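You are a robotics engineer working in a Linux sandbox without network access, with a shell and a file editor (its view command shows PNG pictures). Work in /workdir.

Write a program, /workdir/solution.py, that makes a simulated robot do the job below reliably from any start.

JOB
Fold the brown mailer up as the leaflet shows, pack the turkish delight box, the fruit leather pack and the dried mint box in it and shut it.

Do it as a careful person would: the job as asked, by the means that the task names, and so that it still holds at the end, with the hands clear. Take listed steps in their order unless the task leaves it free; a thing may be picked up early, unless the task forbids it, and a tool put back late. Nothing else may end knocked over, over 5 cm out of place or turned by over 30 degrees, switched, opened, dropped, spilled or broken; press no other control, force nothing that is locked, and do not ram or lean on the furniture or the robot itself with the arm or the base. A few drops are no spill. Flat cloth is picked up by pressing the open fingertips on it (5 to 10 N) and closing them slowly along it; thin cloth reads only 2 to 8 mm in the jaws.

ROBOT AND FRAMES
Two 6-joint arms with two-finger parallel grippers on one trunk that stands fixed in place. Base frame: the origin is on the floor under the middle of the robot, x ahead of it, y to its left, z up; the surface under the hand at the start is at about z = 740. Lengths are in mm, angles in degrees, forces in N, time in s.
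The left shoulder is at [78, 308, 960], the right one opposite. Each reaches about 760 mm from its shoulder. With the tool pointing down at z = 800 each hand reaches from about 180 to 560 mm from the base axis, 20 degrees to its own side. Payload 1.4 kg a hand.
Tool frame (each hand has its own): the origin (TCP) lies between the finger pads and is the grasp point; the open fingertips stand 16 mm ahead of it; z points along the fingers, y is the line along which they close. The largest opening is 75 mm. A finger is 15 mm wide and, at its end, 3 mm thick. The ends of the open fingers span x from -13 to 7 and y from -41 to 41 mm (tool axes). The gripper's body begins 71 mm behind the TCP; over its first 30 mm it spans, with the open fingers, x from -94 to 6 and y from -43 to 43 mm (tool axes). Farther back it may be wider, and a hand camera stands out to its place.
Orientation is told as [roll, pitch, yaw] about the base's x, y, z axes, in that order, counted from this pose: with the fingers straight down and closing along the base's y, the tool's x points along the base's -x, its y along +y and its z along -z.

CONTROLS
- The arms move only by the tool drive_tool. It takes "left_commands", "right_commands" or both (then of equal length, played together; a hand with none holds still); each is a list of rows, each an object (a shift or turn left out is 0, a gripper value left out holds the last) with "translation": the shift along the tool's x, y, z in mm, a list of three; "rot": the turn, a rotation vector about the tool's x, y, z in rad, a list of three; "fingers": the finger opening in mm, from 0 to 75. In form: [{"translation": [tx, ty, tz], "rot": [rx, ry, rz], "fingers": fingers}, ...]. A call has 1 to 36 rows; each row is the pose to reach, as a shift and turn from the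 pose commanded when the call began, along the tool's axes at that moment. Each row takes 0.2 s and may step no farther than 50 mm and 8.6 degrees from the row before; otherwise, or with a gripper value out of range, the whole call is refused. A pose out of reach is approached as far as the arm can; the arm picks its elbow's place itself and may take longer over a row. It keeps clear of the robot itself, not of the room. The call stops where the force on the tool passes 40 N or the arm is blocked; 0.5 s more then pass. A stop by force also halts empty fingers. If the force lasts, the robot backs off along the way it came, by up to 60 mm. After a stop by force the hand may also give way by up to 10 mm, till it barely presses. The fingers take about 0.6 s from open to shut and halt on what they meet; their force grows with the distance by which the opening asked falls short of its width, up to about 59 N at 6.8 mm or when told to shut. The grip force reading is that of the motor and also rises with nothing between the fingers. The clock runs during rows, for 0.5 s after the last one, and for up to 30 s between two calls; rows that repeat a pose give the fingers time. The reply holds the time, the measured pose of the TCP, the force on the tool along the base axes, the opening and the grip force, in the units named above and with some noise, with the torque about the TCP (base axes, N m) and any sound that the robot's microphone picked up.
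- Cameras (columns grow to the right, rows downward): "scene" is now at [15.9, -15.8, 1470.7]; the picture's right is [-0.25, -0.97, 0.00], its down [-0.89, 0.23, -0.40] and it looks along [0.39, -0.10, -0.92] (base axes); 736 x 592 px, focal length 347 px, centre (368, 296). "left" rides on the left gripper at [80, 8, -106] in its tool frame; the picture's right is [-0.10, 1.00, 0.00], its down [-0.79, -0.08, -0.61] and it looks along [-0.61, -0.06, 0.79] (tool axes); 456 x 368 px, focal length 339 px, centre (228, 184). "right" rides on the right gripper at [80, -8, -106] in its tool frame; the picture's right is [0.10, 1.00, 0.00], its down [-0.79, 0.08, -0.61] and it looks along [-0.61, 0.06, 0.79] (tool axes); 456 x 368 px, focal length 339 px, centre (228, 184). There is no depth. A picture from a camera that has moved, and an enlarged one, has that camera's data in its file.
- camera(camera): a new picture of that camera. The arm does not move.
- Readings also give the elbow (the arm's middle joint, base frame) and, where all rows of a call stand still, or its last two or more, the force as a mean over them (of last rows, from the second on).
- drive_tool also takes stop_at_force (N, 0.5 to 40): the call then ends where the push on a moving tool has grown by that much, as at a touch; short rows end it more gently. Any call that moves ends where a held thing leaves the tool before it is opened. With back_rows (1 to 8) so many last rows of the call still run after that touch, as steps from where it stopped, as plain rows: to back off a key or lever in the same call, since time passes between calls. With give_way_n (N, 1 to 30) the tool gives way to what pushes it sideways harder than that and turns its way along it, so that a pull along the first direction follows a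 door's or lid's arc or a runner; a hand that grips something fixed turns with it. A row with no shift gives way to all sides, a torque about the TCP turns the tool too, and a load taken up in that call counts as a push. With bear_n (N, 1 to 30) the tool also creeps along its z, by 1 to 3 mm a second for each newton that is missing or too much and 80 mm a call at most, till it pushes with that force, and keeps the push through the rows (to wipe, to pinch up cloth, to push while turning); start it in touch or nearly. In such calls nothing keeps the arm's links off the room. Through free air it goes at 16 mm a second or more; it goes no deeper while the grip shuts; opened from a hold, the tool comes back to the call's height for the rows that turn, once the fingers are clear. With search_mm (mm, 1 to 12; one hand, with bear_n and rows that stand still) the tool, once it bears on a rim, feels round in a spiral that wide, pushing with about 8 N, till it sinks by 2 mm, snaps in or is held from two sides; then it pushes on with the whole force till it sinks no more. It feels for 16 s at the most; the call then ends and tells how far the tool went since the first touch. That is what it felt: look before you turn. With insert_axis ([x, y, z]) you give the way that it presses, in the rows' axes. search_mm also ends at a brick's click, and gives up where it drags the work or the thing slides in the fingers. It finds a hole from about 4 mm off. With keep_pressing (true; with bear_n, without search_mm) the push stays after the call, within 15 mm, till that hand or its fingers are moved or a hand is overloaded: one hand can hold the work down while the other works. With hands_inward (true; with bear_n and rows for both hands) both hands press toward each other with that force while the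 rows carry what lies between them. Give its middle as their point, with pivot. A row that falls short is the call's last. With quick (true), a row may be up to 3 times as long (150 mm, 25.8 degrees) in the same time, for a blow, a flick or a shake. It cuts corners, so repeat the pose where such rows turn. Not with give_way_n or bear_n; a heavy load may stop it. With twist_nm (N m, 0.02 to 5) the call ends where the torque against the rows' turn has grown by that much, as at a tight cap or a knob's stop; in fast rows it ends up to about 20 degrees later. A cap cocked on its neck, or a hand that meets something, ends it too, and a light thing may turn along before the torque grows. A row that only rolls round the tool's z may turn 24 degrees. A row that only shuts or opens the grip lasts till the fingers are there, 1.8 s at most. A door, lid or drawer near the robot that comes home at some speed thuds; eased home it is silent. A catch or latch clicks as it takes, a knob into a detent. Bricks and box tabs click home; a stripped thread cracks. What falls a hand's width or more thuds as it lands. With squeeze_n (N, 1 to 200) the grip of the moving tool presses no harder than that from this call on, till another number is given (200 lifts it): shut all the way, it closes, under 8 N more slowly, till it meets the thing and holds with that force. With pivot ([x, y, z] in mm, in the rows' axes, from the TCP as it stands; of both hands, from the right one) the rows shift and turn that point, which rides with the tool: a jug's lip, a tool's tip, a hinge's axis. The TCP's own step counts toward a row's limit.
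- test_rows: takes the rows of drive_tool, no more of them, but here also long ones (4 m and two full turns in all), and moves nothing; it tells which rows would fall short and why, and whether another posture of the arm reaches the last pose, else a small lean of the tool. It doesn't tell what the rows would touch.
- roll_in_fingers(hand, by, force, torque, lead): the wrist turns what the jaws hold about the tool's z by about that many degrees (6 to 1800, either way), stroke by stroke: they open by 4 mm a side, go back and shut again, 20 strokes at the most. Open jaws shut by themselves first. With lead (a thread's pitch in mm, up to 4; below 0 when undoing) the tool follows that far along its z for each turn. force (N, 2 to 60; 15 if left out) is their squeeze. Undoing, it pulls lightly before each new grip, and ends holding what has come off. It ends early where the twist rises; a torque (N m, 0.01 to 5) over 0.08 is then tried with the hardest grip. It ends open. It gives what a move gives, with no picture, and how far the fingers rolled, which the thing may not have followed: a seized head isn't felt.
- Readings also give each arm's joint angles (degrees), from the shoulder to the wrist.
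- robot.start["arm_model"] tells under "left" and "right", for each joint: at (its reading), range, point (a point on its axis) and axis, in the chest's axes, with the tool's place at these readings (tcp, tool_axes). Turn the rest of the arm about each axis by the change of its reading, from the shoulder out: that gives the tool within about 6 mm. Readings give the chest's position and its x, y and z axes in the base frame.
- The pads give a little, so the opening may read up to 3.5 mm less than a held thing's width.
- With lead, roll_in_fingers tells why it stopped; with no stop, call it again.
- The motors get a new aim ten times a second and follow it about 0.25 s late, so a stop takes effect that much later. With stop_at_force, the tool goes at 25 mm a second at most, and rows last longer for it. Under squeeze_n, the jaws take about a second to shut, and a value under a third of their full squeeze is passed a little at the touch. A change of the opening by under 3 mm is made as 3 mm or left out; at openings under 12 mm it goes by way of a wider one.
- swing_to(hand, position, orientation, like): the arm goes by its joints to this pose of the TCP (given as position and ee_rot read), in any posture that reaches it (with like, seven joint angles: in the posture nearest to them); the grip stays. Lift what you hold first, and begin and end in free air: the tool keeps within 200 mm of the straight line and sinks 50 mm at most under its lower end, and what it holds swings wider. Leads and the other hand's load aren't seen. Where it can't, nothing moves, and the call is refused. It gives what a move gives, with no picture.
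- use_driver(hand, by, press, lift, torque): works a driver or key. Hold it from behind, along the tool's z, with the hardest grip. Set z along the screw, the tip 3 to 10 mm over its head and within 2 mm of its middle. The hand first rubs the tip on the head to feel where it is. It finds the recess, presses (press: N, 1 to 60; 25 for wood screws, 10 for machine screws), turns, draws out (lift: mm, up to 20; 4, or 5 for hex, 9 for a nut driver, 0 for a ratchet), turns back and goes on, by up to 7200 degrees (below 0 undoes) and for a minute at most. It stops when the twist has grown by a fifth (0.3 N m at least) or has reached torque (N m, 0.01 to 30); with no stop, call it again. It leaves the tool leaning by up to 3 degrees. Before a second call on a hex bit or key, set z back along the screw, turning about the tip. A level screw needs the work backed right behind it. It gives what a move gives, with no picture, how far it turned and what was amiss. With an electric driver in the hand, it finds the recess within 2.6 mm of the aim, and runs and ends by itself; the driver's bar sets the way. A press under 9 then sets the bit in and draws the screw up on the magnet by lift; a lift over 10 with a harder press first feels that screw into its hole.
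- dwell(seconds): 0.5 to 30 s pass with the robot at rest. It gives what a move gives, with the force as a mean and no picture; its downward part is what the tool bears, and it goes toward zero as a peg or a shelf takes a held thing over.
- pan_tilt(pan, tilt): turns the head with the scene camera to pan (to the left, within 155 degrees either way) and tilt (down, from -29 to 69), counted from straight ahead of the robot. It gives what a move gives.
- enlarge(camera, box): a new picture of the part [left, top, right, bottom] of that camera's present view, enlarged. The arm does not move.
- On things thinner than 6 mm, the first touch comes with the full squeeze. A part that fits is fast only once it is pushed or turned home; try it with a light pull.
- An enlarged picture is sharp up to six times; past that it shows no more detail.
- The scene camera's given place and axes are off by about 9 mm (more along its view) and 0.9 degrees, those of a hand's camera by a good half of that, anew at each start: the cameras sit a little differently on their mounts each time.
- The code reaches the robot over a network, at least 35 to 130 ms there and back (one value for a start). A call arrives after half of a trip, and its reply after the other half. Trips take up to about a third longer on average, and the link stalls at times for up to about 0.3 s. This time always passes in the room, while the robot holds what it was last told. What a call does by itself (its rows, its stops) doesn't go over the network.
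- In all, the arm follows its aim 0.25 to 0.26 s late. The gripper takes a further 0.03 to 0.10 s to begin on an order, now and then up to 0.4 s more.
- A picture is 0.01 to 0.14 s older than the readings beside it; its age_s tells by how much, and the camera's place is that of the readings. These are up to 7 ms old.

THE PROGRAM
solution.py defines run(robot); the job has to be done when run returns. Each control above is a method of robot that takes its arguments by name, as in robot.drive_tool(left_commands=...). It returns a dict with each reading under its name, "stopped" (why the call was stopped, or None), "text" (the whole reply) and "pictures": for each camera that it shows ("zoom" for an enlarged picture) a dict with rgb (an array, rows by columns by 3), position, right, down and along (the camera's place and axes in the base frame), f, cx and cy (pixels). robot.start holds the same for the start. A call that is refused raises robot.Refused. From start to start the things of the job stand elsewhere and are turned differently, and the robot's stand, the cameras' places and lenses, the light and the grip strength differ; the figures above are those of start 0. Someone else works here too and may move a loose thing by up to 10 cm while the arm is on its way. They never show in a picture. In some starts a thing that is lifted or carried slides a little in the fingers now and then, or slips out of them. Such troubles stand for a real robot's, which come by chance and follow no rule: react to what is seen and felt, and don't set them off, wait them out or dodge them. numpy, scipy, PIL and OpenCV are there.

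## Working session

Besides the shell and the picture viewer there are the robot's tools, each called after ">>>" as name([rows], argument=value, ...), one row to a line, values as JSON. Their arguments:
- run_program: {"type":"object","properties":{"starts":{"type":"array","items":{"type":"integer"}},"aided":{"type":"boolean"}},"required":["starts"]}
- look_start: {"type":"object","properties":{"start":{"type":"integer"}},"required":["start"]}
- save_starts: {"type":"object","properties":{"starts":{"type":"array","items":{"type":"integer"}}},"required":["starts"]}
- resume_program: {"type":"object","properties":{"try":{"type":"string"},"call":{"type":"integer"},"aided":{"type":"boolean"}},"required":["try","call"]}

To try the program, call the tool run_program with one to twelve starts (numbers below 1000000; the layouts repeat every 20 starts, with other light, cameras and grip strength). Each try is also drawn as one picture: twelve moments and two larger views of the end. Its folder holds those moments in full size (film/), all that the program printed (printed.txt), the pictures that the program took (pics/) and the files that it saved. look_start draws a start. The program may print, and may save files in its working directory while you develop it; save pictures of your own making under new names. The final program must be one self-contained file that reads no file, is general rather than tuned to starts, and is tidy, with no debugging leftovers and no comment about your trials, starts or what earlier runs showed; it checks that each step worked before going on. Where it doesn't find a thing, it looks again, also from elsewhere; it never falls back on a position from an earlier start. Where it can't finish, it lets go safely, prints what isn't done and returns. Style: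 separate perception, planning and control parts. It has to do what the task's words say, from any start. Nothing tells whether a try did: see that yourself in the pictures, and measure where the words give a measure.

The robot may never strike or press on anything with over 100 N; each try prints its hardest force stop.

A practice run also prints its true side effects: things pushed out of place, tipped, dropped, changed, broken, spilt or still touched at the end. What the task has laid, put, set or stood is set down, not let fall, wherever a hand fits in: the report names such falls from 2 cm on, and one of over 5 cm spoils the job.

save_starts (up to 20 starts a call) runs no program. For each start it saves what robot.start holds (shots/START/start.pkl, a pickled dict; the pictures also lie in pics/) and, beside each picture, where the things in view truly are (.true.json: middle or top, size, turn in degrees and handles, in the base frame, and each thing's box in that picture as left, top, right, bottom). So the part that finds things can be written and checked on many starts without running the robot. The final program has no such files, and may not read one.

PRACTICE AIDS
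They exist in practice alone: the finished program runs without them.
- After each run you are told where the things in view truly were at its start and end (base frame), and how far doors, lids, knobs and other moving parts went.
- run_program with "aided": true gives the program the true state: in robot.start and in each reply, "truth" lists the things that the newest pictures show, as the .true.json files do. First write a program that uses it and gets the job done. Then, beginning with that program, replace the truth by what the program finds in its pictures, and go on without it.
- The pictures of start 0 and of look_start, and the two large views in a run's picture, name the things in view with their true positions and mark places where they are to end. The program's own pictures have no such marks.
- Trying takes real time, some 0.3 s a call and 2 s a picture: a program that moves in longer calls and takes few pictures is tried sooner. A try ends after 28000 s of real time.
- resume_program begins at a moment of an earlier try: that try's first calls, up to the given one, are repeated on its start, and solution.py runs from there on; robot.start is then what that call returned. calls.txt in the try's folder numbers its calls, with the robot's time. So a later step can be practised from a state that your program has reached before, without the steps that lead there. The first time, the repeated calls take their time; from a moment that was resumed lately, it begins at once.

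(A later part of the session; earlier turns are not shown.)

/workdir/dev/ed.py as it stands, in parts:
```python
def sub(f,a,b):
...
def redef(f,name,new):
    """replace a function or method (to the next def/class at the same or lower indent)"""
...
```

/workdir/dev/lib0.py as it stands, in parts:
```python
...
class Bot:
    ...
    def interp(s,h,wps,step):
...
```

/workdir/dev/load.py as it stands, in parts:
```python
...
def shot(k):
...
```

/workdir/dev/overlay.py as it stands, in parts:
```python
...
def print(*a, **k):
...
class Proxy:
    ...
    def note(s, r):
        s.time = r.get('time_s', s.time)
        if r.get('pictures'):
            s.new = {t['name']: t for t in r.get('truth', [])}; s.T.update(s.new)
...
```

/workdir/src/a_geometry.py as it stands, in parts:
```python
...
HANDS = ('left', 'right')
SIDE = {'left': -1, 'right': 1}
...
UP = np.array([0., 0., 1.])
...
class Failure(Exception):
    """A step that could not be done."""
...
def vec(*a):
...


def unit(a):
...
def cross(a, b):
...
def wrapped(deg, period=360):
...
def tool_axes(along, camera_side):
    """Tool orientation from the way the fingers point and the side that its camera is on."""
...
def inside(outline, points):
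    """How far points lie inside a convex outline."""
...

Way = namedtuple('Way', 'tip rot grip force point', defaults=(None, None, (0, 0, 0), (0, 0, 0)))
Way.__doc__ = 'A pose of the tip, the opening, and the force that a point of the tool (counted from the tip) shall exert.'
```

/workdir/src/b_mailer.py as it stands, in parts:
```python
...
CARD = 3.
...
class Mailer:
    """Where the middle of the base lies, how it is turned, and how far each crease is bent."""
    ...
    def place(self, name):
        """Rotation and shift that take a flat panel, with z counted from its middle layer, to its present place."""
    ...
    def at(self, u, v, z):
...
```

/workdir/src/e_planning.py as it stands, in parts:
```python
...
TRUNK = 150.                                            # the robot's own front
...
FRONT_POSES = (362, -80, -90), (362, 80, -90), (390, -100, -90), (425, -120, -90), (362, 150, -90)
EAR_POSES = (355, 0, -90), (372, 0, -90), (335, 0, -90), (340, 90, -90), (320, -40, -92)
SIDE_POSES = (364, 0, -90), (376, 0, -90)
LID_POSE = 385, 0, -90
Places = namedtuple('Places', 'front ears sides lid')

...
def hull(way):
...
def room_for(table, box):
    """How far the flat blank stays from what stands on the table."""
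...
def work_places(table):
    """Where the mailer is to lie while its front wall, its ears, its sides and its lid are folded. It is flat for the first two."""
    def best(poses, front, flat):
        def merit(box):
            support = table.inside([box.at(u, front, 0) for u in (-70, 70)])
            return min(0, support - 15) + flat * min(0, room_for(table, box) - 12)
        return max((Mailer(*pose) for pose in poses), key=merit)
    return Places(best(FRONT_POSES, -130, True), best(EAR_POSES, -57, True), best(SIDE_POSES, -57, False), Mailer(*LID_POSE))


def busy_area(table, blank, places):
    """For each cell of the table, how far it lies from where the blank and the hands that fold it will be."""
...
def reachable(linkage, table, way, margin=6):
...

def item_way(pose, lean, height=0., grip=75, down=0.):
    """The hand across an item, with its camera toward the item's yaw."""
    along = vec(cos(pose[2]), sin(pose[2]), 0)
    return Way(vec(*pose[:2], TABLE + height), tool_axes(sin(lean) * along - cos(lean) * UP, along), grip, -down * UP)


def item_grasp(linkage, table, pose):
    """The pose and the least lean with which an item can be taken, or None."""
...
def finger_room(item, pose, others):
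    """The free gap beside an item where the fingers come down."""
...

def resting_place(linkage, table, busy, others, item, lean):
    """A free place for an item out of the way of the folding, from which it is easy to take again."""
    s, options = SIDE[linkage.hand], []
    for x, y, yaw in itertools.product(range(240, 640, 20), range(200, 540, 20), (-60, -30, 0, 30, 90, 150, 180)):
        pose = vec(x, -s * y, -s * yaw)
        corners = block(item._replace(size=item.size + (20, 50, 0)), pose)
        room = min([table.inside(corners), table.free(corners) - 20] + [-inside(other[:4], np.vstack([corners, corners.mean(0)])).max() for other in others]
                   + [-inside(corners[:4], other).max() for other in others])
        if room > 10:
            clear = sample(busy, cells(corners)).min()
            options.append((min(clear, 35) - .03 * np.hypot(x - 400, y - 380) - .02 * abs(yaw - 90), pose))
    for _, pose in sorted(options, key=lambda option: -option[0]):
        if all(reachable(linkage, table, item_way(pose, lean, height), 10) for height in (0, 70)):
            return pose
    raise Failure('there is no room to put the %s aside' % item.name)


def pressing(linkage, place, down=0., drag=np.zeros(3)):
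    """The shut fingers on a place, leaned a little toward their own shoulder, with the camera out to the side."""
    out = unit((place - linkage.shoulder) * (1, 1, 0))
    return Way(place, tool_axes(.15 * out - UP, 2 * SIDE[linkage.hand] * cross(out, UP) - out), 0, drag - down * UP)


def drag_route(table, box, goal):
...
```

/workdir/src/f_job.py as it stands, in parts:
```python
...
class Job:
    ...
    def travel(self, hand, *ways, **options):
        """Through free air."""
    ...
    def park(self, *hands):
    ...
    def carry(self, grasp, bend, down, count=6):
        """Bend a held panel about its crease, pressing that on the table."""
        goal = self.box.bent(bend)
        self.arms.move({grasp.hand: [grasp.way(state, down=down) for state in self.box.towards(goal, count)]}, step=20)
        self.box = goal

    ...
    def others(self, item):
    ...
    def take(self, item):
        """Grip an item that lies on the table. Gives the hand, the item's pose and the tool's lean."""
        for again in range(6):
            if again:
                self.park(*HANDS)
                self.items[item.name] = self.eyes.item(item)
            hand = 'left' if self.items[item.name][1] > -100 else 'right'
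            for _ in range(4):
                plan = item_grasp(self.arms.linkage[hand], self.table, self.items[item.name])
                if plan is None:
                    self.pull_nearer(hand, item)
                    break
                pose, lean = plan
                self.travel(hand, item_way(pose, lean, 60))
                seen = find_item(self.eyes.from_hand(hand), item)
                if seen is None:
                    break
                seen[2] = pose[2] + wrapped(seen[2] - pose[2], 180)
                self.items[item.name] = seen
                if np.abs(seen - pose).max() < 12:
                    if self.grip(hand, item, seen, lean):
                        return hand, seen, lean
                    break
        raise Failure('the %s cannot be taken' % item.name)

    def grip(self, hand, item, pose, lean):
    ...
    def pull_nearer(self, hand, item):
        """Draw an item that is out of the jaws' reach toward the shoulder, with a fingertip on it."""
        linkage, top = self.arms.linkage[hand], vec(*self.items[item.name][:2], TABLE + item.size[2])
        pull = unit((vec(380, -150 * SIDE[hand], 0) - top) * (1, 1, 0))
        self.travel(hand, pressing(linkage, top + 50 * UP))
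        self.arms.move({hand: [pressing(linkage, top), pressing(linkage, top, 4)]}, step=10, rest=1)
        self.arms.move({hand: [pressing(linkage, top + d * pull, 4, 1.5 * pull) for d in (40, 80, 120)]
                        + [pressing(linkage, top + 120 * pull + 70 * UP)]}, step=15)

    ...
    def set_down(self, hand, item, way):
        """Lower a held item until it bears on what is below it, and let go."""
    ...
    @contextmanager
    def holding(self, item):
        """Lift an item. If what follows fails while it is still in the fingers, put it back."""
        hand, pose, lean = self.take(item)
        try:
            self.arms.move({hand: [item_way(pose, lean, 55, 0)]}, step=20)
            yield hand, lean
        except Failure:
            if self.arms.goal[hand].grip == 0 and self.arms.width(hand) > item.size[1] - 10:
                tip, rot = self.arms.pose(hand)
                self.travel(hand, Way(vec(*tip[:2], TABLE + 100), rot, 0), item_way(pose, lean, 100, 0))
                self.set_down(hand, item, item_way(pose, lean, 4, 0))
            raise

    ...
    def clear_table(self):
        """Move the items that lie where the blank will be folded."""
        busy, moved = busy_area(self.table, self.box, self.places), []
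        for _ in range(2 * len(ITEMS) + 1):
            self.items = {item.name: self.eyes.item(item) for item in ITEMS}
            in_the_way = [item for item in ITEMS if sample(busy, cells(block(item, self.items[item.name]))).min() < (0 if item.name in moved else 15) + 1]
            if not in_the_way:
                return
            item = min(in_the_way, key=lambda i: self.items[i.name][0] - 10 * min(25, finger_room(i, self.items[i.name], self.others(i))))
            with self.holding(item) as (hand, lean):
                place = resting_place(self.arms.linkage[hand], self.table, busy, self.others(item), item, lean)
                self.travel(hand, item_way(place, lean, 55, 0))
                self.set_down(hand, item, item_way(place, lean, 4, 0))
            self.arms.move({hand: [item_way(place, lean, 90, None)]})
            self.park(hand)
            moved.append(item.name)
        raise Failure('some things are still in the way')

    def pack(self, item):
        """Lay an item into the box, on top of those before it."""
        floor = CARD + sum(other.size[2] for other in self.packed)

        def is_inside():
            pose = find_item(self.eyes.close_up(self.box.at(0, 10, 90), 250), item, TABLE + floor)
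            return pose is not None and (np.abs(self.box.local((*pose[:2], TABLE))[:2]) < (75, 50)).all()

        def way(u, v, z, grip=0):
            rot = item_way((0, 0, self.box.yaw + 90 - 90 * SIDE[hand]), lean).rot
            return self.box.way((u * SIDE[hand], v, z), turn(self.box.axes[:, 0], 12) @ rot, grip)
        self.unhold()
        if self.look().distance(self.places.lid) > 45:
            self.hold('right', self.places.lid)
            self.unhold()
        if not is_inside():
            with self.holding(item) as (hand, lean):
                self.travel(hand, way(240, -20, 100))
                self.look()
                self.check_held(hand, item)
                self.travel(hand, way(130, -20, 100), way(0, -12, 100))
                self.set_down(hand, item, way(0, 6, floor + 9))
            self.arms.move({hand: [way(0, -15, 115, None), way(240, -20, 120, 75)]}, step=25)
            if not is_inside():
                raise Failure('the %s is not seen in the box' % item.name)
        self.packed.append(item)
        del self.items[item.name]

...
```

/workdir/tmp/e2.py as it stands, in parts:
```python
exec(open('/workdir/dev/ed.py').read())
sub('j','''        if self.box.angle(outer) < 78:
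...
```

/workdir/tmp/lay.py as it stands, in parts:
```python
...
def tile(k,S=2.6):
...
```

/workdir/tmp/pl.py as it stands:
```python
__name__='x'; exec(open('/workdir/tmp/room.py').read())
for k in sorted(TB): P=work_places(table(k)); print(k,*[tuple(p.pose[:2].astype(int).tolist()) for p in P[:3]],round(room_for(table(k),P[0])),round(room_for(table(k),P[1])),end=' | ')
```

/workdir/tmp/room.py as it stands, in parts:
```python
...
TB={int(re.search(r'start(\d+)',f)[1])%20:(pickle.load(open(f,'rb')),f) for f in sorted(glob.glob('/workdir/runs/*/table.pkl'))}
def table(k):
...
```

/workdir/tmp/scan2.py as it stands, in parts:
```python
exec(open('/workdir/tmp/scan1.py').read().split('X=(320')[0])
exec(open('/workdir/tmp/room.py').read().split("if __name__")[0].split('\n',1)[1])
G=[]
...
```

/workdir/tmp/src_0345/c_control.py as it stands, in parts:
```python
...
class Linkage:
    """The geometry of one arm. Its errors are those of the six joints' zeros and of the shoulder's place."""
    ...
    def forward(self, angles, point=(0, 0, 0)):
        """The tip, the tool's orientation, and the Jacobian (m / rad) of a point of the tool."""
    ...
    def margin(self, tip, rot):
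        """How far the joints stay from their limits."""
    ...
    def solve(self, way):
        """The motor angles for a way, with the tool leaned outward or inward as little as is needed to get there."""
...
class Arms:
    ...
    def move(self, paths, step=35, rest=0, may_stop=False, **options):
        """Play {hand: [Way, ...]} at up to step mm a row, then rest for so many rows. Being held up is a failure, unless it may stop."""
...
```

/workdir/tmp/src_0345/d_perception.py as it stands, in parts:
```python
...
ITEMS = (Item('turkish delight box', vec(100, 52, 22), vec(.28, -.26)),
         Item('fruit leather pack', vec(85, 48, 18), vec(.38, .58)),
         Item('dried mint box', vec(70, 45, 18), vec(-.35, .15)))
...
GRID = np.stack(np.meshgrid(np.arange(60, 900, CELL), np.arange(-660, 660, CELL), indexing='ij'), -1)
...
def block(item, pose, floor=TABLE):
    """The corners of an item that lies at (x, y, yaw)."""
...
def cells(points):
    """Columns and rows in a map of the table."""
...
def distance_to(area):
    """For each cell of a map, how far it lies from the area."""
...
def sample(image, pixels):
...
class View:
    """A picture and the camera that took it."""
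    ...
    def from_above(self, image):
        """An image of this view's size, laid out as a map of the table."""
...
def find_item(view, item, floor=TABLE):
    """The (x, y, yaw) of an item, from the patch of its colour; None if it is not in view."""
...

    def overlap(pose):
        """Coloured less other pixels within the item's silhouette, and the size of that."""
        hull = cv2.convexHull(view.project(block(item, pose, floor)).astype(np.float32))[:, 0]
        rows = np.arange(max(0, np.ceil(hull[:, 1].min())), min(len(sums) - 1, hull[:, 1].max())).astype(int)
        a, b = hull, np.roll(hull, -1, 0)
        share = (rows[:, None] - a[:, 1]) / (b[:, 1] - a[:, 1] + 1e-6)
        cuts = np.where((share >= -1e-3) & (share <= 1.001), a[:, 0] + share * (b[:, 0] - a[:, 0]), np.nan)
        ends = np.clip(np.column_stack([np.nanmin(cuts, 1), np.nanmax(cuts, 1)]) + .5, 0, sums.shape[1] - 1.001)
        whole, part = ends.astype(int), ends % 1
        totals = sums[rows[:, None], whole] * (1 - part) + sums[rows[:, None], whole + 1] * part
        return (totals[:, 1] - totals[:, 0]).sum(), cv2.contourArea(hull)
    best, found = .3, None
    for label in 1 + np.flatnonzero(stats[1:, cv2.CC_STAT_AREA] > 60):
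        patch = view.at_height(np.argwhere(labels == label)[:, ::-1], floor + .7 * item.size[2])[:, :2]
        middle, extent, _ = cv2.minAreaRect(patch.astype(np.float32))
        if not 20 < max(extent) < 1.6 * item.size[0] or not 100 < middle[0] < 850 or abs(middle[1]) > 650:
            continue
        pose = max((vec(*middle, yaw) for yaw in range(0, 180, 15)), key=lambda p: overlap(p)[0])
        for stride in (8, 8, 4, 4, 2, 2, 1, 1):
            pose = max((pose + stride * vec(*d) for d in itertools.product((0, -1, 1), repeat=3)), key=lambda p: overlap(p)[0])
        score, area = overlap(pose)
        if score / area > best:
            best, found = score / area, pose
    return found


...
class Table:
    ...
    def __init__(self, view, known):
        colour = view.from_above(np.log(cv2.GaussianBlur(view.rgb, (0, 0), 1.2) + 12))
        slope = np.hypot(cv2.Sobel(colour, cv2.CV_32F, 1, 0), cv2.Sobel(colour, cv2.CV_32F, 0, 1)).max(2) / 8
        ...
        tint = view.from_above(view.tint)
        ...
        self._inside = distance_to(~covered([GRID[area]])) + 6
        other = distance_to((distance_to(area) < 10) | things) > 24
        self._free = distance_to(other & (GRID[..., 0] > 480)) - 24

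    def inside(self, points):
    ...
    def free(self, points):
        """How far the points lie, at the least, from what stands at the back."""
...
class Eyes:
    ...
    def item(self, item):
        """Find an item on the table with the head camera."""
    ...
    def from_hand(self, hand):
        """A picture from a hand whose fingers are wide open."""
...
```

```bash
cd /workdir; cat > tmp/m.py <<'EOF'
__name__='x'; exec(open('/workdir/tmp/room.py').read())
ims=[]
for k in eval(sys.argv[1]):
    st,T=shot(100+k); v=View(st['pictures']['scene']); tb=table(k); im=v.from_above(v.rgb); im[tb._inside<=6]*=vec(.4,.4,.9); im[tb._free<0]*=vec(1,.5,.5); im=cv2.resize(im.astype(np.uint8),None,fx=2.,fy=2.)
    P=work_places(tb); b0=Mailer(*TB[k][0][2]); busy=busy_area(tb,b0,P)
    e=cv2.resize((busy<=0).astype(np.uint8),None,fx=2.,fy=2.); im[cv2.morphologyEx(e,cv2.MORPH_GRADIENT,np.ones((2,2)))>0]=(0,255,255)
    for it in ITEMS: cv2.polylines(im,[np.round(2*cells(block(it,TB[k][0][3][it.name])[:4])).astype(np.int32)],True,(255,255,255),1)
    im=np.ascontiguousarray(im[::-1,::-1]); cv2.putText(im,str(k),(4,18),0,.6,(255,255,0),2); ims.append(im)
tile(ims,2)
EOF
python3 tmp/m.py "[3,10,14,17]"; cat runs/106_start117/calls.txt | sed -n 12,40p | cut -c1-150
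```

```text
12 11.0 s dwell
13 12.2 s pan_tilt
14 12.3 s camera
15 13.6 s pan_tilt
16 13.7 s camera
17 14.9 s pan_tilt
18 15.0 s camera
19 18.3 s drive_tool
20 18.4 s camera
21 21.8 s drive_tool
22 22.9 s pan_tilt
23 23.0 s camera
24 26.4 s drive_tool
25 26.5 s camera
26 29.6 s drive_tool
27 30.7 s pan_tilt
28 30.8 s camera
29 34.2 s drive_tool
30 34.3 s camera
31 37.4 s drive_tool
32 38.5 s pan_tilt
33 38.7 s camera
34 42.0 s drive_tool
35 42.1 s camera
36 45.2 s drive_tool
37 46.4 s pan_tilt
38 46.5 s camera
39 49.9 s drive_tool
40 50.1 s camera
```

View /workdir/tmp/a.png

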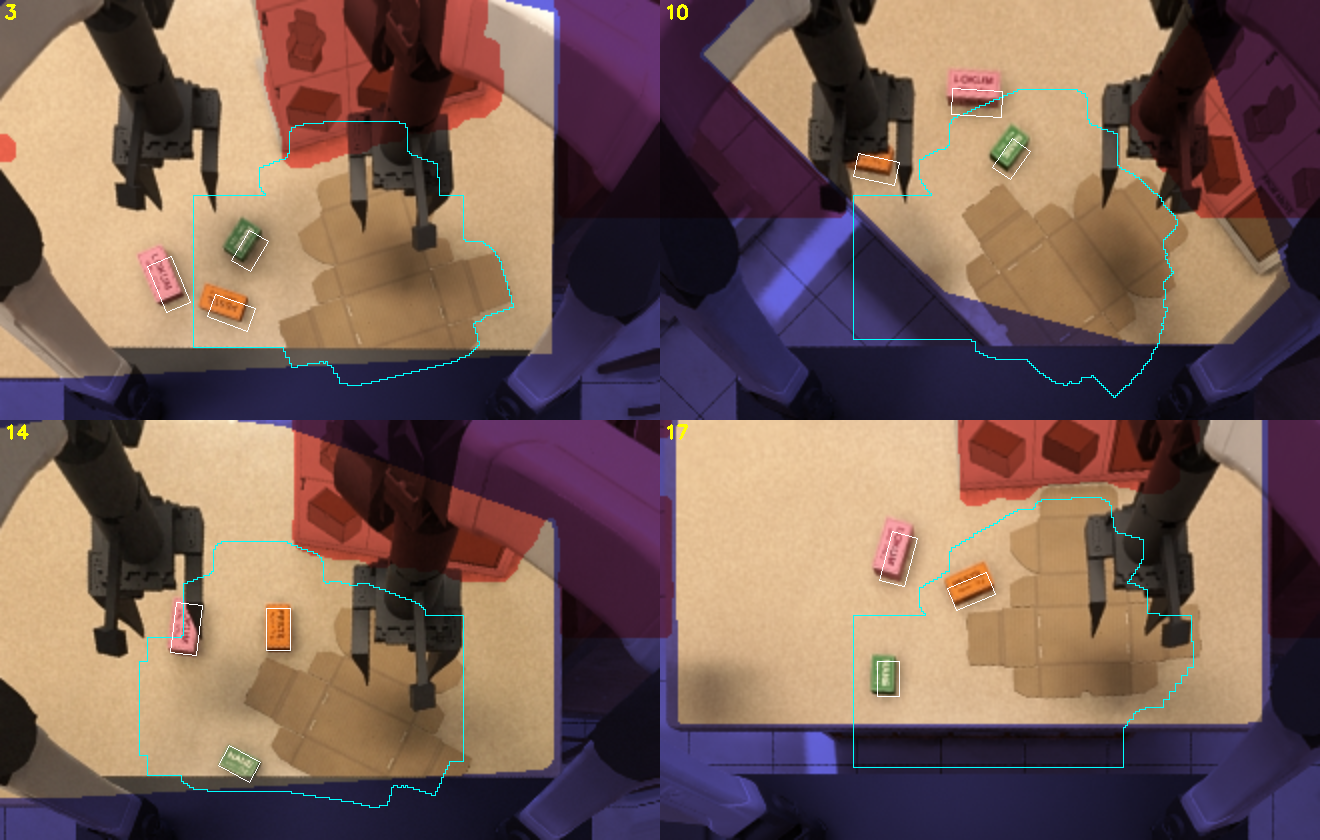

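```bash
cd /workdir; cat > tmp/e3.py <<'EOF'
exec(open('/workdir/dev/ed.py').read())
sub('d','''        other = distance_to((distance_to(area) < 10) | things) > 24
        self._free = distance_to(other & (GRID[..., 0] > 480)) - 24
''','''        other = (distance_to((distance_to(area) < 10) | things) > 24) & (GRID[..., 0] > 480)
        self._free = distance_to(other) - distance_to(~other) - 24
''')
redef('e','item_grasp','''def item_grasp(linkage, table, pose, steepest):
    """The pose and the least lean with which an item can be taken, or None. A positive lean lowers the hand's body."""
    options = [(vec(*pose[:2], pose[2] + flip), lean) for flip in (0, 180) for lean in range(-28, steepest + 1, 4)]
    options = [(abs(lean) - .2 * min(30, linkage.margin(*item_way(turned, lean)[:2])), turned, lean) for turned, lean in options
               if all(reachable(linkage, table, item_way(turned, lean, height)) for height in (0, 70))]
    return min(options, key=lambda option: option[0])[1:] if options else None
''')
redef('e','resting_place','''def resting_place(linkage, table, busy, others, item, lean):
    """A free place for an item out of the way of the folding, from which it is easy to take again."""
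    s, options = SIDE[linkage.hand], []
    for x, y, yaw in itertools.product(range(240, 720, 20), range(160, 540, 20), range(-90, 270, 30)):
        pose = vec(x, -s * y, -s * yaw)
        corners = block(item._replace(size=item.size + (20, 50, 0)), pose)
        if min(table.inside(corners), table.free(corners) - 20) > 10:
            clear = sample(busy, cells(corners)).min()
            options.append((min(clear, 35) - .03 * np.hypot(x - 400, y - 380) - .02 * abs(yaw - 90), pose, corners))
    for _, pose, corners in sorted(options, key=lambda option: -option[0]):
        gaps = [-max(inside(other[:4], np.vstack([corners, corners.mean(0)])).max(), inside(corners[:4], other).max()) for other in others]
        if min(gaps) > 10 and all(reachable(linkage, table, item_way(pose, lean, height), 10) for height in (0, 70)):
            return pose
    raise Failure('there is no room to put the %s aside' % item.name)
''')
redef('e','pressing','''def pressing(linkage, place, down=0., drag=np.zeros(3)):
    """The shut fingers on a place, with the camera out to the side: leaned toward their own shoulder, but away from the trunk."""
    out = unit((place - linkage.shoulder) * (1, 1, 0))
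    away = np.interp(place[0], (TRUNK + 60, TRUNK + 130), (.4, 0))
    return Way(place, tool_axes(.15 * out - vec(away, 0, 1), 2 * SIDE[linkage.hand] * cross(out, UP) - out), 0, drag - down * UP)
''')
EOF
python3 tmp/e3.py; cat > tmp/it.py <<'EOF'
__name__='x'; exec(open('/workdir/tmp/room.py').read())
L=Linkage('left')
for k in sorted(TB):
    tb=table(k); P=work_places(tb); b0=Mailer(*TB[k][0][2]); busy=busy_area(tb,b0,P); I=dict(TB[k][0][3]); out=[]; t0=time.time()
    for it in sorted(ITEMS,key=lambda i:I[i.name][0]):
        way=sample(busy, cells(block(it, I[it.name]))).min()<16
        if I[it.name][1]<-100: out.append('RIGHT')
        g=item_grasp(L,tb,I[it.name],24 if way else 8)
        if g is None: out.append(f'{it.name[0]} {I[it.name][:2].round()} NOGRASP'); 
        if way:
            lean=g[1] if g else -12
            try:
                p=resting_place(L,tb,busy,[block(o,I[o.name]) for o in ITEMS if o is not it],it,lean); I[it.name]=p
                g2=item_grasp(L,tb,p,8); out.append(f'{it.name[0]} {lean}->{p.astype(int)} c{sample(busy, cells(block(it,p))).min():.0f} {g2 and g2[1]}')
            except Failure as f: out.append(str(f))
    print(k,*out,f'{time.time()-t0:.0f}s',sep=' | ')
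for dx in (-15,0,15):
  for yaw in (0,30,62,90,120,150): print(dx,yaw,item_grasp(L,table(14),vec(211+dx,180,yaw),24),end=' ; ')
  print()
for x,y in ((200,180),(211,180),(211,330),(230,50),(260,180),(300,180)):
    w=pressing(L,vec(x,y,760)); print(x,y,L.margin(w.tip,w.rot).round(),hull(w)[:,0].min().round(), hull(Way(*L.forward(L.solve(w))[:2]))[:,0].min().round())
EOF
python3 tmp/it.py
```

```text
0 | d 0->[400 400  90] c57 0 | f 0->[500 380  90] c69 0 | t 0->[300 420  90] c62 0 | 1s
1 | d 0->[400 380  90] c77 0 | f -16->[500 380  90] c70 0 | t [640.   3.] NOGRASP | t -12->[340 480 120] c156 0 | 1s
2 | d 0->[400 380  90] c77 0 | f 0->[300 380  90] c70 0 | t [597.  69.] NOGRASP | t -12->[500 380  90] c62 0 | 1s
3 | f 0->[440 400  90] c90 0 | t 0->[340 380  90] c62 0 | d 0->[540 380  90] c80 0 | 2s
4 | t 0->[500 420  90] c62 0 | d 0->[400 480 120] c62 0 | f -12->[300 460 180] c60 0 | 1s
5 | t 0->[400 380  90] c62 0 | d 0->[300 380  90] c77 0 | f 0->[500 380  90] c70 0 | 1s
6 | d 0->[400 380  90] c77 0 | f -28->[500 360  90] c50 0 | t -16->[340 480 120] c156 0 | 1s
7 | t 0->[460 400  90] c82 0 | f -12->[340 440 120] c123 0 | 1s
8 | d 0->[400 380  90] c77 0 | f [537. -24.] NOGRASP | f -12->[300 380  90] c70 0 | t -16->[500 380  90] c62 0 | 1s
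9 | f 0->[500 400  90] c63 0 | t 0->[400 500 120] c68 0 | d 0->[300 460 120] c45 0 | 1s
10 | d [581. -44.] NOGRASP | d -12->[480 160 210] c0 0 | t [693.  25.] NOGRASP | there is no room to put the turkish delight box aside | 1s
11 | f 0->[400 380  90] c70 0 | d 0->[500 380  90] c77 0 | t -16->[360 500 120] c176 0 | 1s
12 | t 0->[480 480  90] c68 0 | f 0->[380 460 180] c60 0 | d 0->[260 480 120] c62 0 | 1s
13 | d 0->[400 380  90] c77 0 | t 0->[300 380  90] c62 0 | f -20->[500 380  90] c70 0 | 1s
14 | d 12->[400 460  90] c49 0 | f 0->[500 460  90] c61 0 | t 0->[280 500 120] c68 0 | 1s
15 | d 0->[400 400  90] c57 0 | f -20->[500 380  90] c69 0 | t -20->[300 480 120] c116 0 | 1s
16 | f 0->[400 400  90] c50 0 | d 0->[500 380  90] c75 0 | t 0->[300 420  90] c62 0 | 1s
17 | d 0->[400 380  90] c77 0 | f -24->[500 380  90] c70 0 | 1s
18 | d 0->[400 380  90] c77 0 | t 0->[300 380  90] c62 0 | f 0->[500 380  90] c70 0 | 1s
19 | d 0->[420 460  90] c49 0 | f 0->[520 380  90] c50 0 | t 0->[300 480 120] c50 0 | 1s
-15 0 None ; -15 30 None ; -15 62 None ; -15 90 None ; -15 120 None ; -15 150 None ; 
0 0 None ; 0 30 (array([211., 180., 210.]), 24) ; 0 62 (array([211., 180., 242.]), 12) ; 0 90 None ; 0 120 (array([211., 180., 120.]), 12) ; 0 150 (array([211., 180., 150.]), 24) ; 
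15 0 (array([226., 180., 180.]), 24) ; 15 30 (array([226., 180., 210.]), 20) ; 15 62 (array([226., 180., 242.]), 0) ; 15 90 (array([226., 180.,  90.]), 0) ; 15 120 (array([226., 180., 120.]), 0) ; 15 150 (array([226., 180., 150.]), 20) ; 
200 180 34.0 164.0 164.0
211 180 37.0 177.0 177.0
211 330 32.0 182.0 182.0
230 50 54.0 167.0 167.0
260 180 34.0 208.0 208.0
300 180 36.0 242.0 242.0
```

```bash
cd /workdir; cat > tmp/e4.py <<'EOF'
exec(open('/workdir/dev/ed.py').read())
redef('e','item_grasp','''def item_grasp(linkage, table, pose, leans):
    """The pose and the least of these leans with which an item can be taken, or None."""
    options = [(vec(*pose[:2], pose[2] + flip), lean) for flip in (0, 180) for lean in leans]
    options = [(abs(lean) - .2 * min(30, linkage.margin(*item_way(turned, lean)[:2])), turned, lean) for turned, lean in options
               if all(reachable(linkage, table, item_way(turned, lean, height)) for height in (0, 70))]
    return min(options, key=lambda option: option[0])[1:] if options else None
''')
redef('e','resting_place','''def resting_places(linkage, table, busy, others, item):
    """For each lean of the hand, a free place for an item out of the way of the folding, from which it is easy to take again."""
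    s, options, places = SIDE[linkage.hand], [], {}
    for x, y, yaw in itertools.product(range(240, 720, 20), range(140, 540, 20), range(-90, 270, 30)):
        pose = vec(x, -s * y, -s * yaw)
        clear, room = sample(busy, cells(block(item, pose))).min(), block(item._replace(size=item.size + (16, 44, 0)), pose)
        if clear > 12 and min(table.inside(room), table.free(room) - 20) > 10 and not any(overlap(room[:4], other[:4], 8) for other in others):
            options.append((min(clear, 55) - .03 * np.hypot(x - 400, y - 380) - .02 * abs(yaw - 90), pose))
    for _, pose in sorted(options, key=lambda option: -option[0]):
        leans = [lean for lean in LEANS if lean not in places
                 and all(reachable(linkage, table, item_way(pose, lean, height), 10) for height in (0, 70))]
        if leans and item_grasp(linkage, table, pose, PACKING_LEANS):
            places.update(dict.fromkeys(leans, pose))
    if not places:
        raise Failure('there is no room to put the %s aside' % item.name)
    return places
''')
sub('e','''Places = namedtuple(''','''LEANS = range(-28, 25, 4)                               # of a hand that takes an item; the positive ones lower its body
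PACKING_LEANS = range(-28, 9, 4)
Places = namedtuple(''')
sub('a','''Way = namedtuple(''','''def overlap(a, b, gap):
    """Whether two convex outlines come nearer to each other than a gap."""
    return any(inside(one, np.vstack([other, (other + np.roll(other, 1, 0)) / 2, other.mean(0)])).max() > -gap for one, other in ((a, b), (b, a)))


Way = namedtuple(''')
sub('d','def overlap(pose):','def coverage(pose):')
s=open('/workdir/src/d_perception.py').read().replace('overlap(p)','coverage(p)').replace('overlap(pose)','coverage(pose)'); open('/workdir/src/d_perception.py','w').write(s)
redef('j','take','''    def take(self, hand, item, leans):
        """Grip an item that lies on the table. Gives the item's pose and the hand's lean."""
        for again in range(6):
            if again:
                self.park(*HANDS)
                self.items[item.name] = self.eyes.item(item)
            for _ in range(4):
                plan = item_grasp(self.arms.linkage[hand], self.table, self.items[item.name], leans)
                if plan is None:
                    self.pull_nearer(hand, item)
                    break
                pose, lean = plan
                self.travel(hand, item_way(pose, lean, 60))
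                seen = find_item(self.eyes.from_hand(hand), item)
                if seen is None and again < 2:
                    break
                seen = pose if seen is None else vec(*seen[:2], pose[2] + wrapped(seen[2] - pose[2], 180))
                self.items[item.name] = seen
                if np.abs(seen - pose).max() < 12:
                    if self.grip(hand, item, seen, lean):
                        return seen, lean
                    break
        raise Failure('the %s cannot be taken' % item.name)
''')
sub('j','''    def holding(self, item):
        """Lift an item. If what follows fails while it is still in the fingers, put it back."""
        hand, pose, lean = self.take(item)''','''    def holding(self, hand, item, leans):
        """Lift an item, and give the hand's lean. If what follows fails while it is still in the fingers, put it back."""
        pose, lean = self.take(hand, item, leans)''')
sub('j','yield hand, lean','yield lean')
sub('j','''            with self.holding(item) as (hand, lean):
                place = resting_place(self.arms.linkage[hand], self.table, busy, self.others(item), item, lean)
                self.travel(hand, item_way(place, lean, 55, 0))
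                self.set_down(hand, item, item_way(place, lean, 4, 0))
            self.arms.move({hand: [item_way(place, lean, 90, None)]})''','''            hand = hand_for(self.items[item.name])
            places = resting_places(self.arms.linkage[hand], self.table, busy, self.others(item), item)
            with self.holding(hand, item, places) as lean:
                self.travel(hand, item_way(places[lean], lean, 55, 0))
                self.set_down(hand, item, item_way(places[lean], lean, 4, 0))
            self.arms.move({hand: [item_way(places[lean], lean, 90, None)]})''')
sub('j','''        floor = CARD + sum(other.size[2] for other in self.packed)
''','''        hand, floor = hand_for(self.items[item.name]), CARD + sum(other.size[2] for other in self.packed)
''')
sub('j','with self.holding(item) as (hand, lean):','with self.holding(hand, item, PACKING_LEANS) as lean:')
sub('e','''def item_way(''','''def hand_for(pose):
    return 'left' if pose[1] > -100 else 'right'


def item_way(''')
sub('j','''        """Draw an item that is out of the jaws' reach toward the shoulder, with a fingertip on it."""''','''        """Draw an item that the jaws cannot get at to a handier place, with a fingertip on it."""''')
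EOF
python3 tmp/e4.py; cat > tmp/it.py <<'EOF'
__name__='x'; exec(open('/workdir/tmp/room.py').read())
L=Linkage('left')
for k in eval(sys.argv[1]):
    tb=table(k); P=work_places(tb); b0=Mailer(*TB[k][0][2]); busy=busy_area(tb,b0,P); I=dict(TB[k][0][3]); out=[]; t0=time.time()
    for it in sorted(ITEMS,key=lambda i:I[i.name][0]):
        way=sample(busy, cells(block(it, I[it.name]))).min()<16
        if way:
            try:
                ps=resting_places(L,tb,busy,[block(o,I[o.name]) for o in ITEMS if o is not it],it)
                g=item_grasp(L,tb,I[it.name],ps)
                if g is None: I[it.name][:2]+=120*unit(vec(380,150)-I[it.name][:2]); g=item_grasp(L,tb,I[it.name],ps); out.append('pull')
                p=I[it.name]=ps[g[1]]
                g2=item_grasp(L,tb,p,PACKING_LEANS); out.append(f'{it.name[0]} {len(ps)} {g[1]}->{p.astype(int)} c{sample(busy, cells(block(it,p))).min():.0f} {g2 and g2[1]}')
            except Failure as f: out.append(str(f))
        else: g2=item_grasp(L,tb,I[it.name],PACKING_LEANS); out.append(f'{it.name[0]} stays {g2 and g2[1]}')
    print(k,*out,f'{time.time()-t0:.0f}s',sep=' | ')
EOF
python3 tmp/it.py "range(20)"
```

```text
0 | d 14 0->[400 400  90] c57 0 | f 14 0->[480 400  90] c66 0 | t 14 0->[320 420  90] c62 0 | 4s
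1 | d 14 0->[400 380  90] c77 0 | f 14 -16->[480 380  90] c70 0 | pull | t 14 0->[320 380  90] c62 0 | 5s
2 | d 14 0->[400 380  90] c77 0 | f 14 0->[320 380  90] c70 0 | pull | t 14 0->[480 380  90] c62 0 | 5s
3 | f 14 0->[420 380 120] c63 0 | t 14 0->[320 380  90] c62 0 | d 14 0->[500 440  90] c137 0 | 3s
4 | t 14 0->[500 400  90] c59 0 | d 14 0->[400 480 120] c62 0 | f 14 -12->[300 480 120] c55 0 | 2s
5 | t 14 0->[400 380  90] c62 0 | d 14 0->[320 380  90] c77 0 | f 14 0->[480 380  90] c70 0 | 3s
6 | d 14 0->[400 380  90] c77 0 | f 14 -28->[460 460 120] c143 0 | t 14 -16->[320 460 120] c136 0 | 3s
7 | d stays 0 | t 14 0->[460 400  90] c82 0 | f 14 -12->[360 440 120] c123 0 | 2s
8 | d 14 0->[400 380  90] c77 0 | pull | f 14 0->[320 380  90] c70 0 | t 14 -16->[480 380  90] c62 0 | 3s
9 | f 14 0->[500 400  90] c63 0 | t 14 0->[400 460 180] c58 0 | d 14 0->[280 480 120] c70 0 | 2sTraceback (most recent call last):
  File "/workdir/tmp/it.py", line 12, in <module>
    p=I[it.name]=ps[g[1]]
                    ~^^^
TypeError: 'NoneType' object is not subscriptable
```

```bash
cd /workdir; python3 - <<'EOF'
exec(open('/workdir/dev/ed.py').read())
sub('e','item.size + (16, 44, 0)','item.size + (20, 50, 0)'); sub('e','other[:4], 8) for','other[:4], 10) for')
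EOF
cat > tmp/i10.py <<'EOF'
__name__='x'; exec(open('/workdir/tmp/room.py').read())
L=Linkage('left'); k=10
tb=table(k); P=work_places(tb); b0=Mailer(*TB[k][0][2]); busy=busy_area(tb,b0,P); I=dict(TB[k][0][3]); print(I)
for it in ITEMS:
    print(it.name, sample(busy, cells(block(it, I[it.name]))).min())
    try: print(resting_places(L,tb,busy,[block(o,I[o.name]) for o in ITEMS if o is not it],it))
    except Failure as f: print(f)
    p=I[it.name].copy()
    for n in range(3):
        print('  ',p,[l for l in LEANS if item_grasp(L,tb,p,[l])]); p[:2]+=120*unit(vec(380,150)-p[:2])
for y in range(500,100,-20): print(y,''.join('#' if tb.inside(vec(x,y,0))<10 else 'b' if sample(busy,cells(vec(x,y,0))[None]).min()<12 else 'f' if tb.free(vec(x,y,0))<30 else '.' for x in range(400,800,10)))
EOF
python3 tmp/i10.py
```

```text
{'turkish delight box': array([693.4,  25.4,  87. ]), 'fruit leather pack': array([560. , 226.4,  78. ]), 'dried mint box': array([580.7, -44.3, 145. ])}
turkish delight box 0.0
there is no room to put the turkish delight box aside
   [693.4  25.4  87. ] []
   [581.8  69.8  87. ] []
   [470.3 114.1  87. ] [-28, -24, -20, -16, -12, -8, -4, 0, 4, 8, 12, 16, 20, 24]
fruit leather pack 23.75
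{12: array([600., 260.,  60.]), 16: array([600., 260.,  60.]), 20: array([600., 260.,  60.]), 24: array([600., 260.,  60.]), 8: array([600., 240.,  60.]), -28: array([620., 260., 180.]), -24: array([620., 260., 180.]), -20: array([620., 260., 180.]), -16: array([600., 240., 180.]), 4: array([580., 240.,  60.]), 0: array([580., 220.,  60.]), -12: array([580., 220., 180.]), -8: array([560., 200.,  90.]), -4: array([560., 200.,  90.])}
   [560.  226.4  78. ] [-28, -24, -20, -16, -12, -8, -4, 0, 4, 8, 12, 16, 20, 24]
   [449.6 179.5  78. ] [-28, -24, -20, -16, -12, -8, -4, 0, 4, 8, 12, 16, 20, 24]
   [339.1 132.6  78. ] [-28, -24, -20, -16, -12, -8, -4, 0, 4, 8, 12, 16, 20, 24]
dried mint box 0.0
{-28: array([660., 300., 180.])}
   [580.7 -44.3 145. ] []
   [494.5  39.1 145. ] [-28, -24, -20, -16, -12, -8]
   [408.3 122.6 145. ] [-28, -24, -20, -16, -12, -8, -4, 0, 4, 8, 12]
500 ################################ffff....
480 ##############################ffff......
460 ############################ffff........
440 ##########################ffff..........
420 ########################ffff............
400 ######################ffff..............
380 ####################ffff................
360 ##################ffff..................
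340 ################ffff....................
320 ###############fff......................
300 #############fff........................
280 ###########fff..........................
260 #########bbb............................
240 #######bbbbb............................
220 #####bbbbbbb............................
200 ###bbbbbbbbb............................
180 #bbbbbbbbbbb............................
160 bbbbbbbbbbbb............................
140 bbbbbbbbbbbb.bbbbbb.....................
120 bbbbbbbbbbbbbbbbbbbb....................
```

```bash
cd /workdir; cat > tmp/e5.py <<'EOF'
exec(open('/workdir/dev/ed.py').read())
redef('e','resting_places','''def resting_places(linkage, table, busy, items, item):
    """For each lean of the hand, a free place for an item out of the way of the folding, from which it is easy to take again."""
    s, options, places = SIDE[linkage.hand], [], {}
    others = [block(other, items[other.name]) for other in ITEMS if other is not item]
    earlier = ITEMS[:[other.name for other in ITEMS].index(item.name)]
    for x, y, yaw in itertools.product(range(240, 700, 15), range(150, 540, 15), range(-90, 270, 30)):
        pose = vec(x, -s * y, -s * yaw)
        corners = block(item, pose)
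        clear, edge = sample(busy, cells(corners)).min(), min(table.inside(corners) - 10, table.free(corners))
        if clear > 12 and edge > 5:
            options.append((min(clear, 55) + min(edge, 35) - .03 * np.hypot(x - 400, y - 380) - .02 * abs(yaw - 90), pose, corners))
    for spare in (40, 18):
        for _, pose, corners in sorted(options, key=lambda option: -option[0]):
            leans = [lean for lean in LEANS if lean not in places
                     and all(reachable(linkage, table, item_way(pose, lean, height), 8) for height in (0, 70))]
            if (leans and not any(overlap(corners[:4], other[:4], spare / 3) for other in others) and finger_room(item, pose, others) > spare
                    and all(finger_room(other, items[other.name], [corners]) > spare for other in earlier)
                    and item_grasp(linkage, table, pose, PACKING_LEANS)):
                places.update(dict.fromkeys(leans, pose))
    if not places:
        raise Failure('there is no room to put the %s aside' % item.name)
    return places
''')
sub('j','busy, self.others(item), item)','busy, self.items, item)')
EOF
python3 tmp/e5.py; cat > tmp/it.py <<'EOF'
__name__='x'; exec(open('/workdir/tmp/room.py').read())
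L=Linkage('left'); rng=np.random.default_rng(0)
for k in eval(sys.argv[1]):
    tb=table(k); P=work_places(tb); b0=Mailer(*TB[k][0][2]); busy=busy_area(tb,b0,P); I={n:p+rng.normal(0,float(sys.argv[2]),3)*(1,1,.3) for n,p in TB[k][0][3].items()}; out=[]; t0=time.time()
    for it in sorted(ITEMS,key=lambda i:I[i.name][0]):
        way=sample(busy, cells(block(it, I[it.name]))).min()<16
        if way:
            try:
                ps=resting_places(L,tb,busy,I,it)
                for n in range(4):
                    g=item_grasp(L,tb,I[it.name],ps)
                    if g: break
                    I[it.name][:2]+=120*unit(vec(380,150)-I[it.name][:2]); out.append('pull')
                p=I[it.name]=ps[g[1]]
                g2=item_grasp(L,tb,p,PACKING_LEANS); out.append(f'{it.name[0]} {len(ps)} {g[1]}->{p.astype(int)} c{sample(busy, cells(block(it,p))).min():.0f} {g2 and g2[1]}')
            except (Failure,TypeError) as f: out.append(str(f))
        else: g2=item_grasp(L,tb,I[it.name],PACKING_LEANS); out.append(f'{it.name[0]} stays {g2 and g2[1]}')
    print(k,*out,f'{time.time()-t0:.0f}s',sep=' | ')
EOF
python3 tmp/it.py "[10]*8+[0,4,9,12,14]" 8
```

```text
10 | f stays 0 | pull | d 3 -20->[615 315 210] c85 -20 | pull | pull | t 1 -28->[645 195 150] c64 -28 | 7s
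10 | f 14 0->[585 240  60] c39 0 | pull | d 2 -24->[630 330 210] c106 -24 | pull | pull | t 1 -28->[645 180 150] c49 -28 | 8s
10 | f stays 0 | pull | d 3 -20->[615 315 210] c85 -20 | there is no room to put the turkish delight box aside | 7s
10 | f 14 0->[585 240  60] c39 0 | pull | d 2 -24->[630 330 210] c106 -24 | pull | pull | t 1 -28->[645 180 150] c49 -28 | 8s
10 | f stays -4 | pull | d 3 -20->[615 315 210] c85 -20 | there is no room to put the turkish delight box aside | 7s
10 | pull | d 2 -24->[630 330 210] c106 -24 | f stays 0 | there is no room to put the turkish delight box aside | 5s
10 | f stays 0 | pull | d 3 -20->[615 300 210] c76 -20 | pull | pull | t 1 -28->[645 180 150] c49 -28 | 5s
10 | pull | d 2 -24->[630 330 210] c106 -24 | f stays 0 | pull | pull | t 1 -28->[630 150 150] c16 -28 | 5s
0 | d 14 0->[405 405  90] c62 0 | f 14 0->[315 420  90] c70 0 | t 14 0->[495 375  90] c57 0 | 2s
4 | t 14 0->[465 420 120] c55 0 | f 14 -12->[360 495 120] c70 0 | d 14 0->[570 435  90] c112 0 | 3s
9 | f 14 0->[495 390  90] c55 0 | t 14 0->[405 495 120] c63 0 | d 14 0->[300 480 120] c65 0 | 2s
12 | t 14 0->[450 480  90] c56 0 | f 14 0->[330 480 120] c55 0 | d 14 0->[540 390  90] c58 0 | 2s
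14 | d 14 0->[450 465  90] c57 0 | t 14 0->[540 420  90] c56 0 | f 14 0->[345 480 120] c55 0 | 2s
```

```bash
cd /workdir; cat > tmp/e6.py <<'EOF'
exec(open('/workdir/dev/ed.py').read())
sub('e','''            return min(0, support - 15) + flat * min(0, room_for(table, box) - 12)''','''            beside = table.inside(box.at(-300, 160, 0))
            return min(0, support - 15) + flat * (min(0, room_for(table, box) - 12) + min(0, beside - 40) / 2)''')
sub('e','''    """Where the mailer is to lie while its front wall, its ears, its sides and its lid are folded. It is flat for the first two."""''','''    """Where the mailer is to lie while its front wall, its ears, its sides and its lid are folded.

    It is flat for the first two, and has to leave room for the items beside it."""''')
sub('e','(335, 0, -90), (340, 90, -90), (320, -40, -92)','(335, 0, -90), (372, -70, -90), (340, 90, -90), (320, -40, -92)')
EOF
python3 tmp/e6.py; python3 tmp/pl.py; echo; python3 tmp/it.py "[10]*8" 8; sed -n 1,60p dev/dry.py
```

```text
0 (362, 80) (355, 0) (364, 0) 76 24 | 1 (425, -120) (355, 0) (364, 0) 71 162 | 2 (362, -80) (355, 0) (364, 0) 31 34 | 3 (362, -80) (355, 0) (364, 0) -24 -24 | 4 (362, 150) (320, -40) (364, 0) 10 10 | 5 (425, -120) (355, 0) (364, 0) 35 137 | 6 (390, -100) (355, 0) (364, 0) 66 113 | 7 (362, -80) (355, 0) (364, 0) 18 54 | 8 (390, -100) (355, 0) (364, 0) 31 74 | 9 (362, 150) (335, 0) (364, 0) 10 18 | 10 (425, -120) (372, -70) (376, 0) 35 105 | 11 (390, -100) (355, 0) (364, 0) 15 66 | 12 (362, 150) (340, 90) (364, 0) 47 20 | 13 (362, -80) (355, 0) (364, 0) 31 58 | 14 (362, 150) (340, 90) (364, 0) 9 -5 | 15 (362, 80) (335, 0) (364, 0) 67 23 | 16 (362, 80) (355, 0) (364, 0) 55 32 | 17 (425, -120) (355, 0) (364, 0) 21 78 | 18 (362, -80) (355, 0) (364, 0) 48 69 |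 19 (362, 150) (320, -40) (364, 0) -21 9 | 
10 | f stays 0 | pull | d 3 -20->[615 315 210] c85 -20 | pull | pull | t 1 -28->[645 195 150] c85 -28 | 6s
10 | f 14 0->[585 240  60] c39 0 | pull | d 14 -8->[555 150 -90] c28 0 | pull | pull | t 1 -28->[645 345 210] c112 -28 | 6s
10 | f stays 0 | pull | d 3 -20->[615 315 210] c85 -20 | there is no room to put the turkish delight box aside | 7s
10 | f 14 0->[585 240  60] c39 0 | pull | d 14 -8->[555 150 -90] c28 0 | pull | pull | t 1 -28->[645 345 210] c112 -28 | 8s
10 | f stays -4 | pull | d 3 -20->[615 315 210] c85 -20 | there is no room to put the turkish delight box aside | 7s
10 | pull | d 14 -8->[555 150 -90] c28 0 | f stays 0 | pull | pull | t 2 -24->[630 330 210] c91 -24 | 7s
10 | f stays 0 | pull | d 3 -20->[615 300 210] c76 -20 | pull | pull | t 1 -28->[645 180 150] c85 -28 | 7s
10 | pull | d 14 -4->[555 150 -90] c28 0 | f stays 0 | pull | pull | t 2 -24->[630 330 210] c91 -24 | 7s
"""dry run of the job with an ideal world: reach, arm-arm gap, trunk, table and card clearance"""
exec(open('/workdir/dev/load.py').read())
from scipy.spatial import cKDTree
import warnings; warnings.simplefilter('ignore')
_s=open('/workdir/dev/shape.py').read().split('\n',1)[1]
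_s=_s.replace("q=inverse(hand,tip,rot)","q=NOM[hand].inverse(tip,rot)").replace("shoulder(hand)","NOM[hand].shoulder"); NOM={h:Linkage(h) for h in HANDS}; exec(_s)
def _fill(p,d=6):
    o=p.outline; lo,hi=o.min(0),o.max(0); G=np.stack(np.meshgrid(np.arange(lo[0],hi[0],d),np.arange(lo[1],hi[1],d),[0.]),-1).reshape(-1,3); G=list(G[inside(o,G)>0])
    for a,b in zip(o,np.roll(o,-1,0)): G+=list(np.linspace(a,b,int(np.linalg.norm(b-a)/4)+2))
    return np.array(G)
FILL={n:_fill(p) for n,p in PANELS.items()}
class Rob:
    def __init__(s,st): s.start=dict(st)
    def drive_tool(s,**k): return dict(s.start,stopped=None,text='')
    dwell=drive_tool
class Any(float):
    __lt__=__gt__=__le__=__ge__=lambda s,o: True
class FakeArms(Arms):
    job=None; report=None; fine=3; cards=True
    def joints(s,h): return s.linkage[h].solve(s.goal[h]) if hasattr(s,'goal') else s.motors(h)
    def width(s,h):
        f=sys._getframe(1); n=f.f_code.co_name
        if n in('grip','set_down'): return f.f_locals['item'].size[1]-1
        if n in ('check_held','holding'): return 50.
        if n=='lever_front_wall': return 60.
        return 9. if n=='roll_side' else max(2,s.goal[h].grip) if hasattr(s,'goal') else 75
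    def move(s,paths,step=35,rest=0,may_stop=False,**o):
        aims={h:s._aims(h,s._steps(h,p,step)) for h,p in paths.items()}; n=max(len(a) for a in aims.values()); R={}
        def note(k,v,*w):
            if v<R.get(k,(1e9,))[0]: R[k]=(round(v),*w)
        st=[]; f=sys._getframe(1)
        while f and f.f_code.co_name not in('attempt','dry','<module>'): st.append(f'{f.f_code.co_name}:{f.f_lineno}'); f=f.f_back
        free=st[0].split(':')[0] in('travel','withdraw','park'); box=s.job.box
        if free and box is not None and s.cards and not any('scoop_in' in x for x in st): card={k:box.on(k,FILL[k]) for k in PANELS}
        else: card={}
        for i in sorted(set(list(range(0,n,s.fine))+[n-1])):
            cur={h:(aims[h][min(i,len(aims[h])-1)] if h in aims else (*s.command[h],s.goal[h])) for h in HANDS}
            P={h:parts(h,c[0],c[1],c[2].grip) for h,c in cur.items()}; g=gap(P['left'],P['right'])
            if len(g)>1: note('ARMS',g[0]-(20 if 'fore' in g or 'j4' in g else 0),*g[1:],f'{i}/{n}')
            for h in aims:
                for k,Q in P[h].items():
                    if k!='fore': note('PLATE',np.hypot(np.maximum(Q[:,0]-150,0),np.maximum(abs(Q[:,2]-885)-15,0)).min(),h,k,f'{i}/{n}')
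                w=cur[h][2]; q=s.linkage[h].solve(w); tip,rot,_=s.linkage[h].forward(q); note('LEAN',-np.linalg.norm(spin_of(rot.T@w.rot)),h,f'{i}/{n}')
                m=np.minimum(q-JOINT_RANGE[:,0],JOINT_RANGE[:,1]-q); note('JOINT',m.min(),h,int(m.argmin()+1))
                for k,Q in parts(h,tip,rot,w.grip).items():
                    if k!='fing': note('TABLE',Q[:,2].min()-740,h,k,f'{i}/{n}')
                    if card and k not in('fore','j4'):
                        t=cKDTree(Q)
                        for c,X in card.items(): note('CARD',min(99,t.query(X,distance_upper_bound=30)[0].min()-1.5),h,k,c,f'{i}/{n}')
        s.report.append((st,R))
        super().move(paths,step,rest,**o); s.sounds='click click'
LIMIT=dict(ARMS=22,PLATE=22,TABLE=12,LEAN=-1.5,CARD=5)
class FakeEyes:
    def close_up(s,*a): return None
    def __init__(s,job): s.job=job; s.sightings={h:[] for h in HANDS}
    def mailer(s, box, panels, *a, **k): return box
    def blank(s): return s.job.box
    def level_head(s,b): return b
    def sight_blank(s,h,b): s.sightings[h].append(0); return np.zeros(9)
    def item(s,it): return s.job.items[it.name]
```

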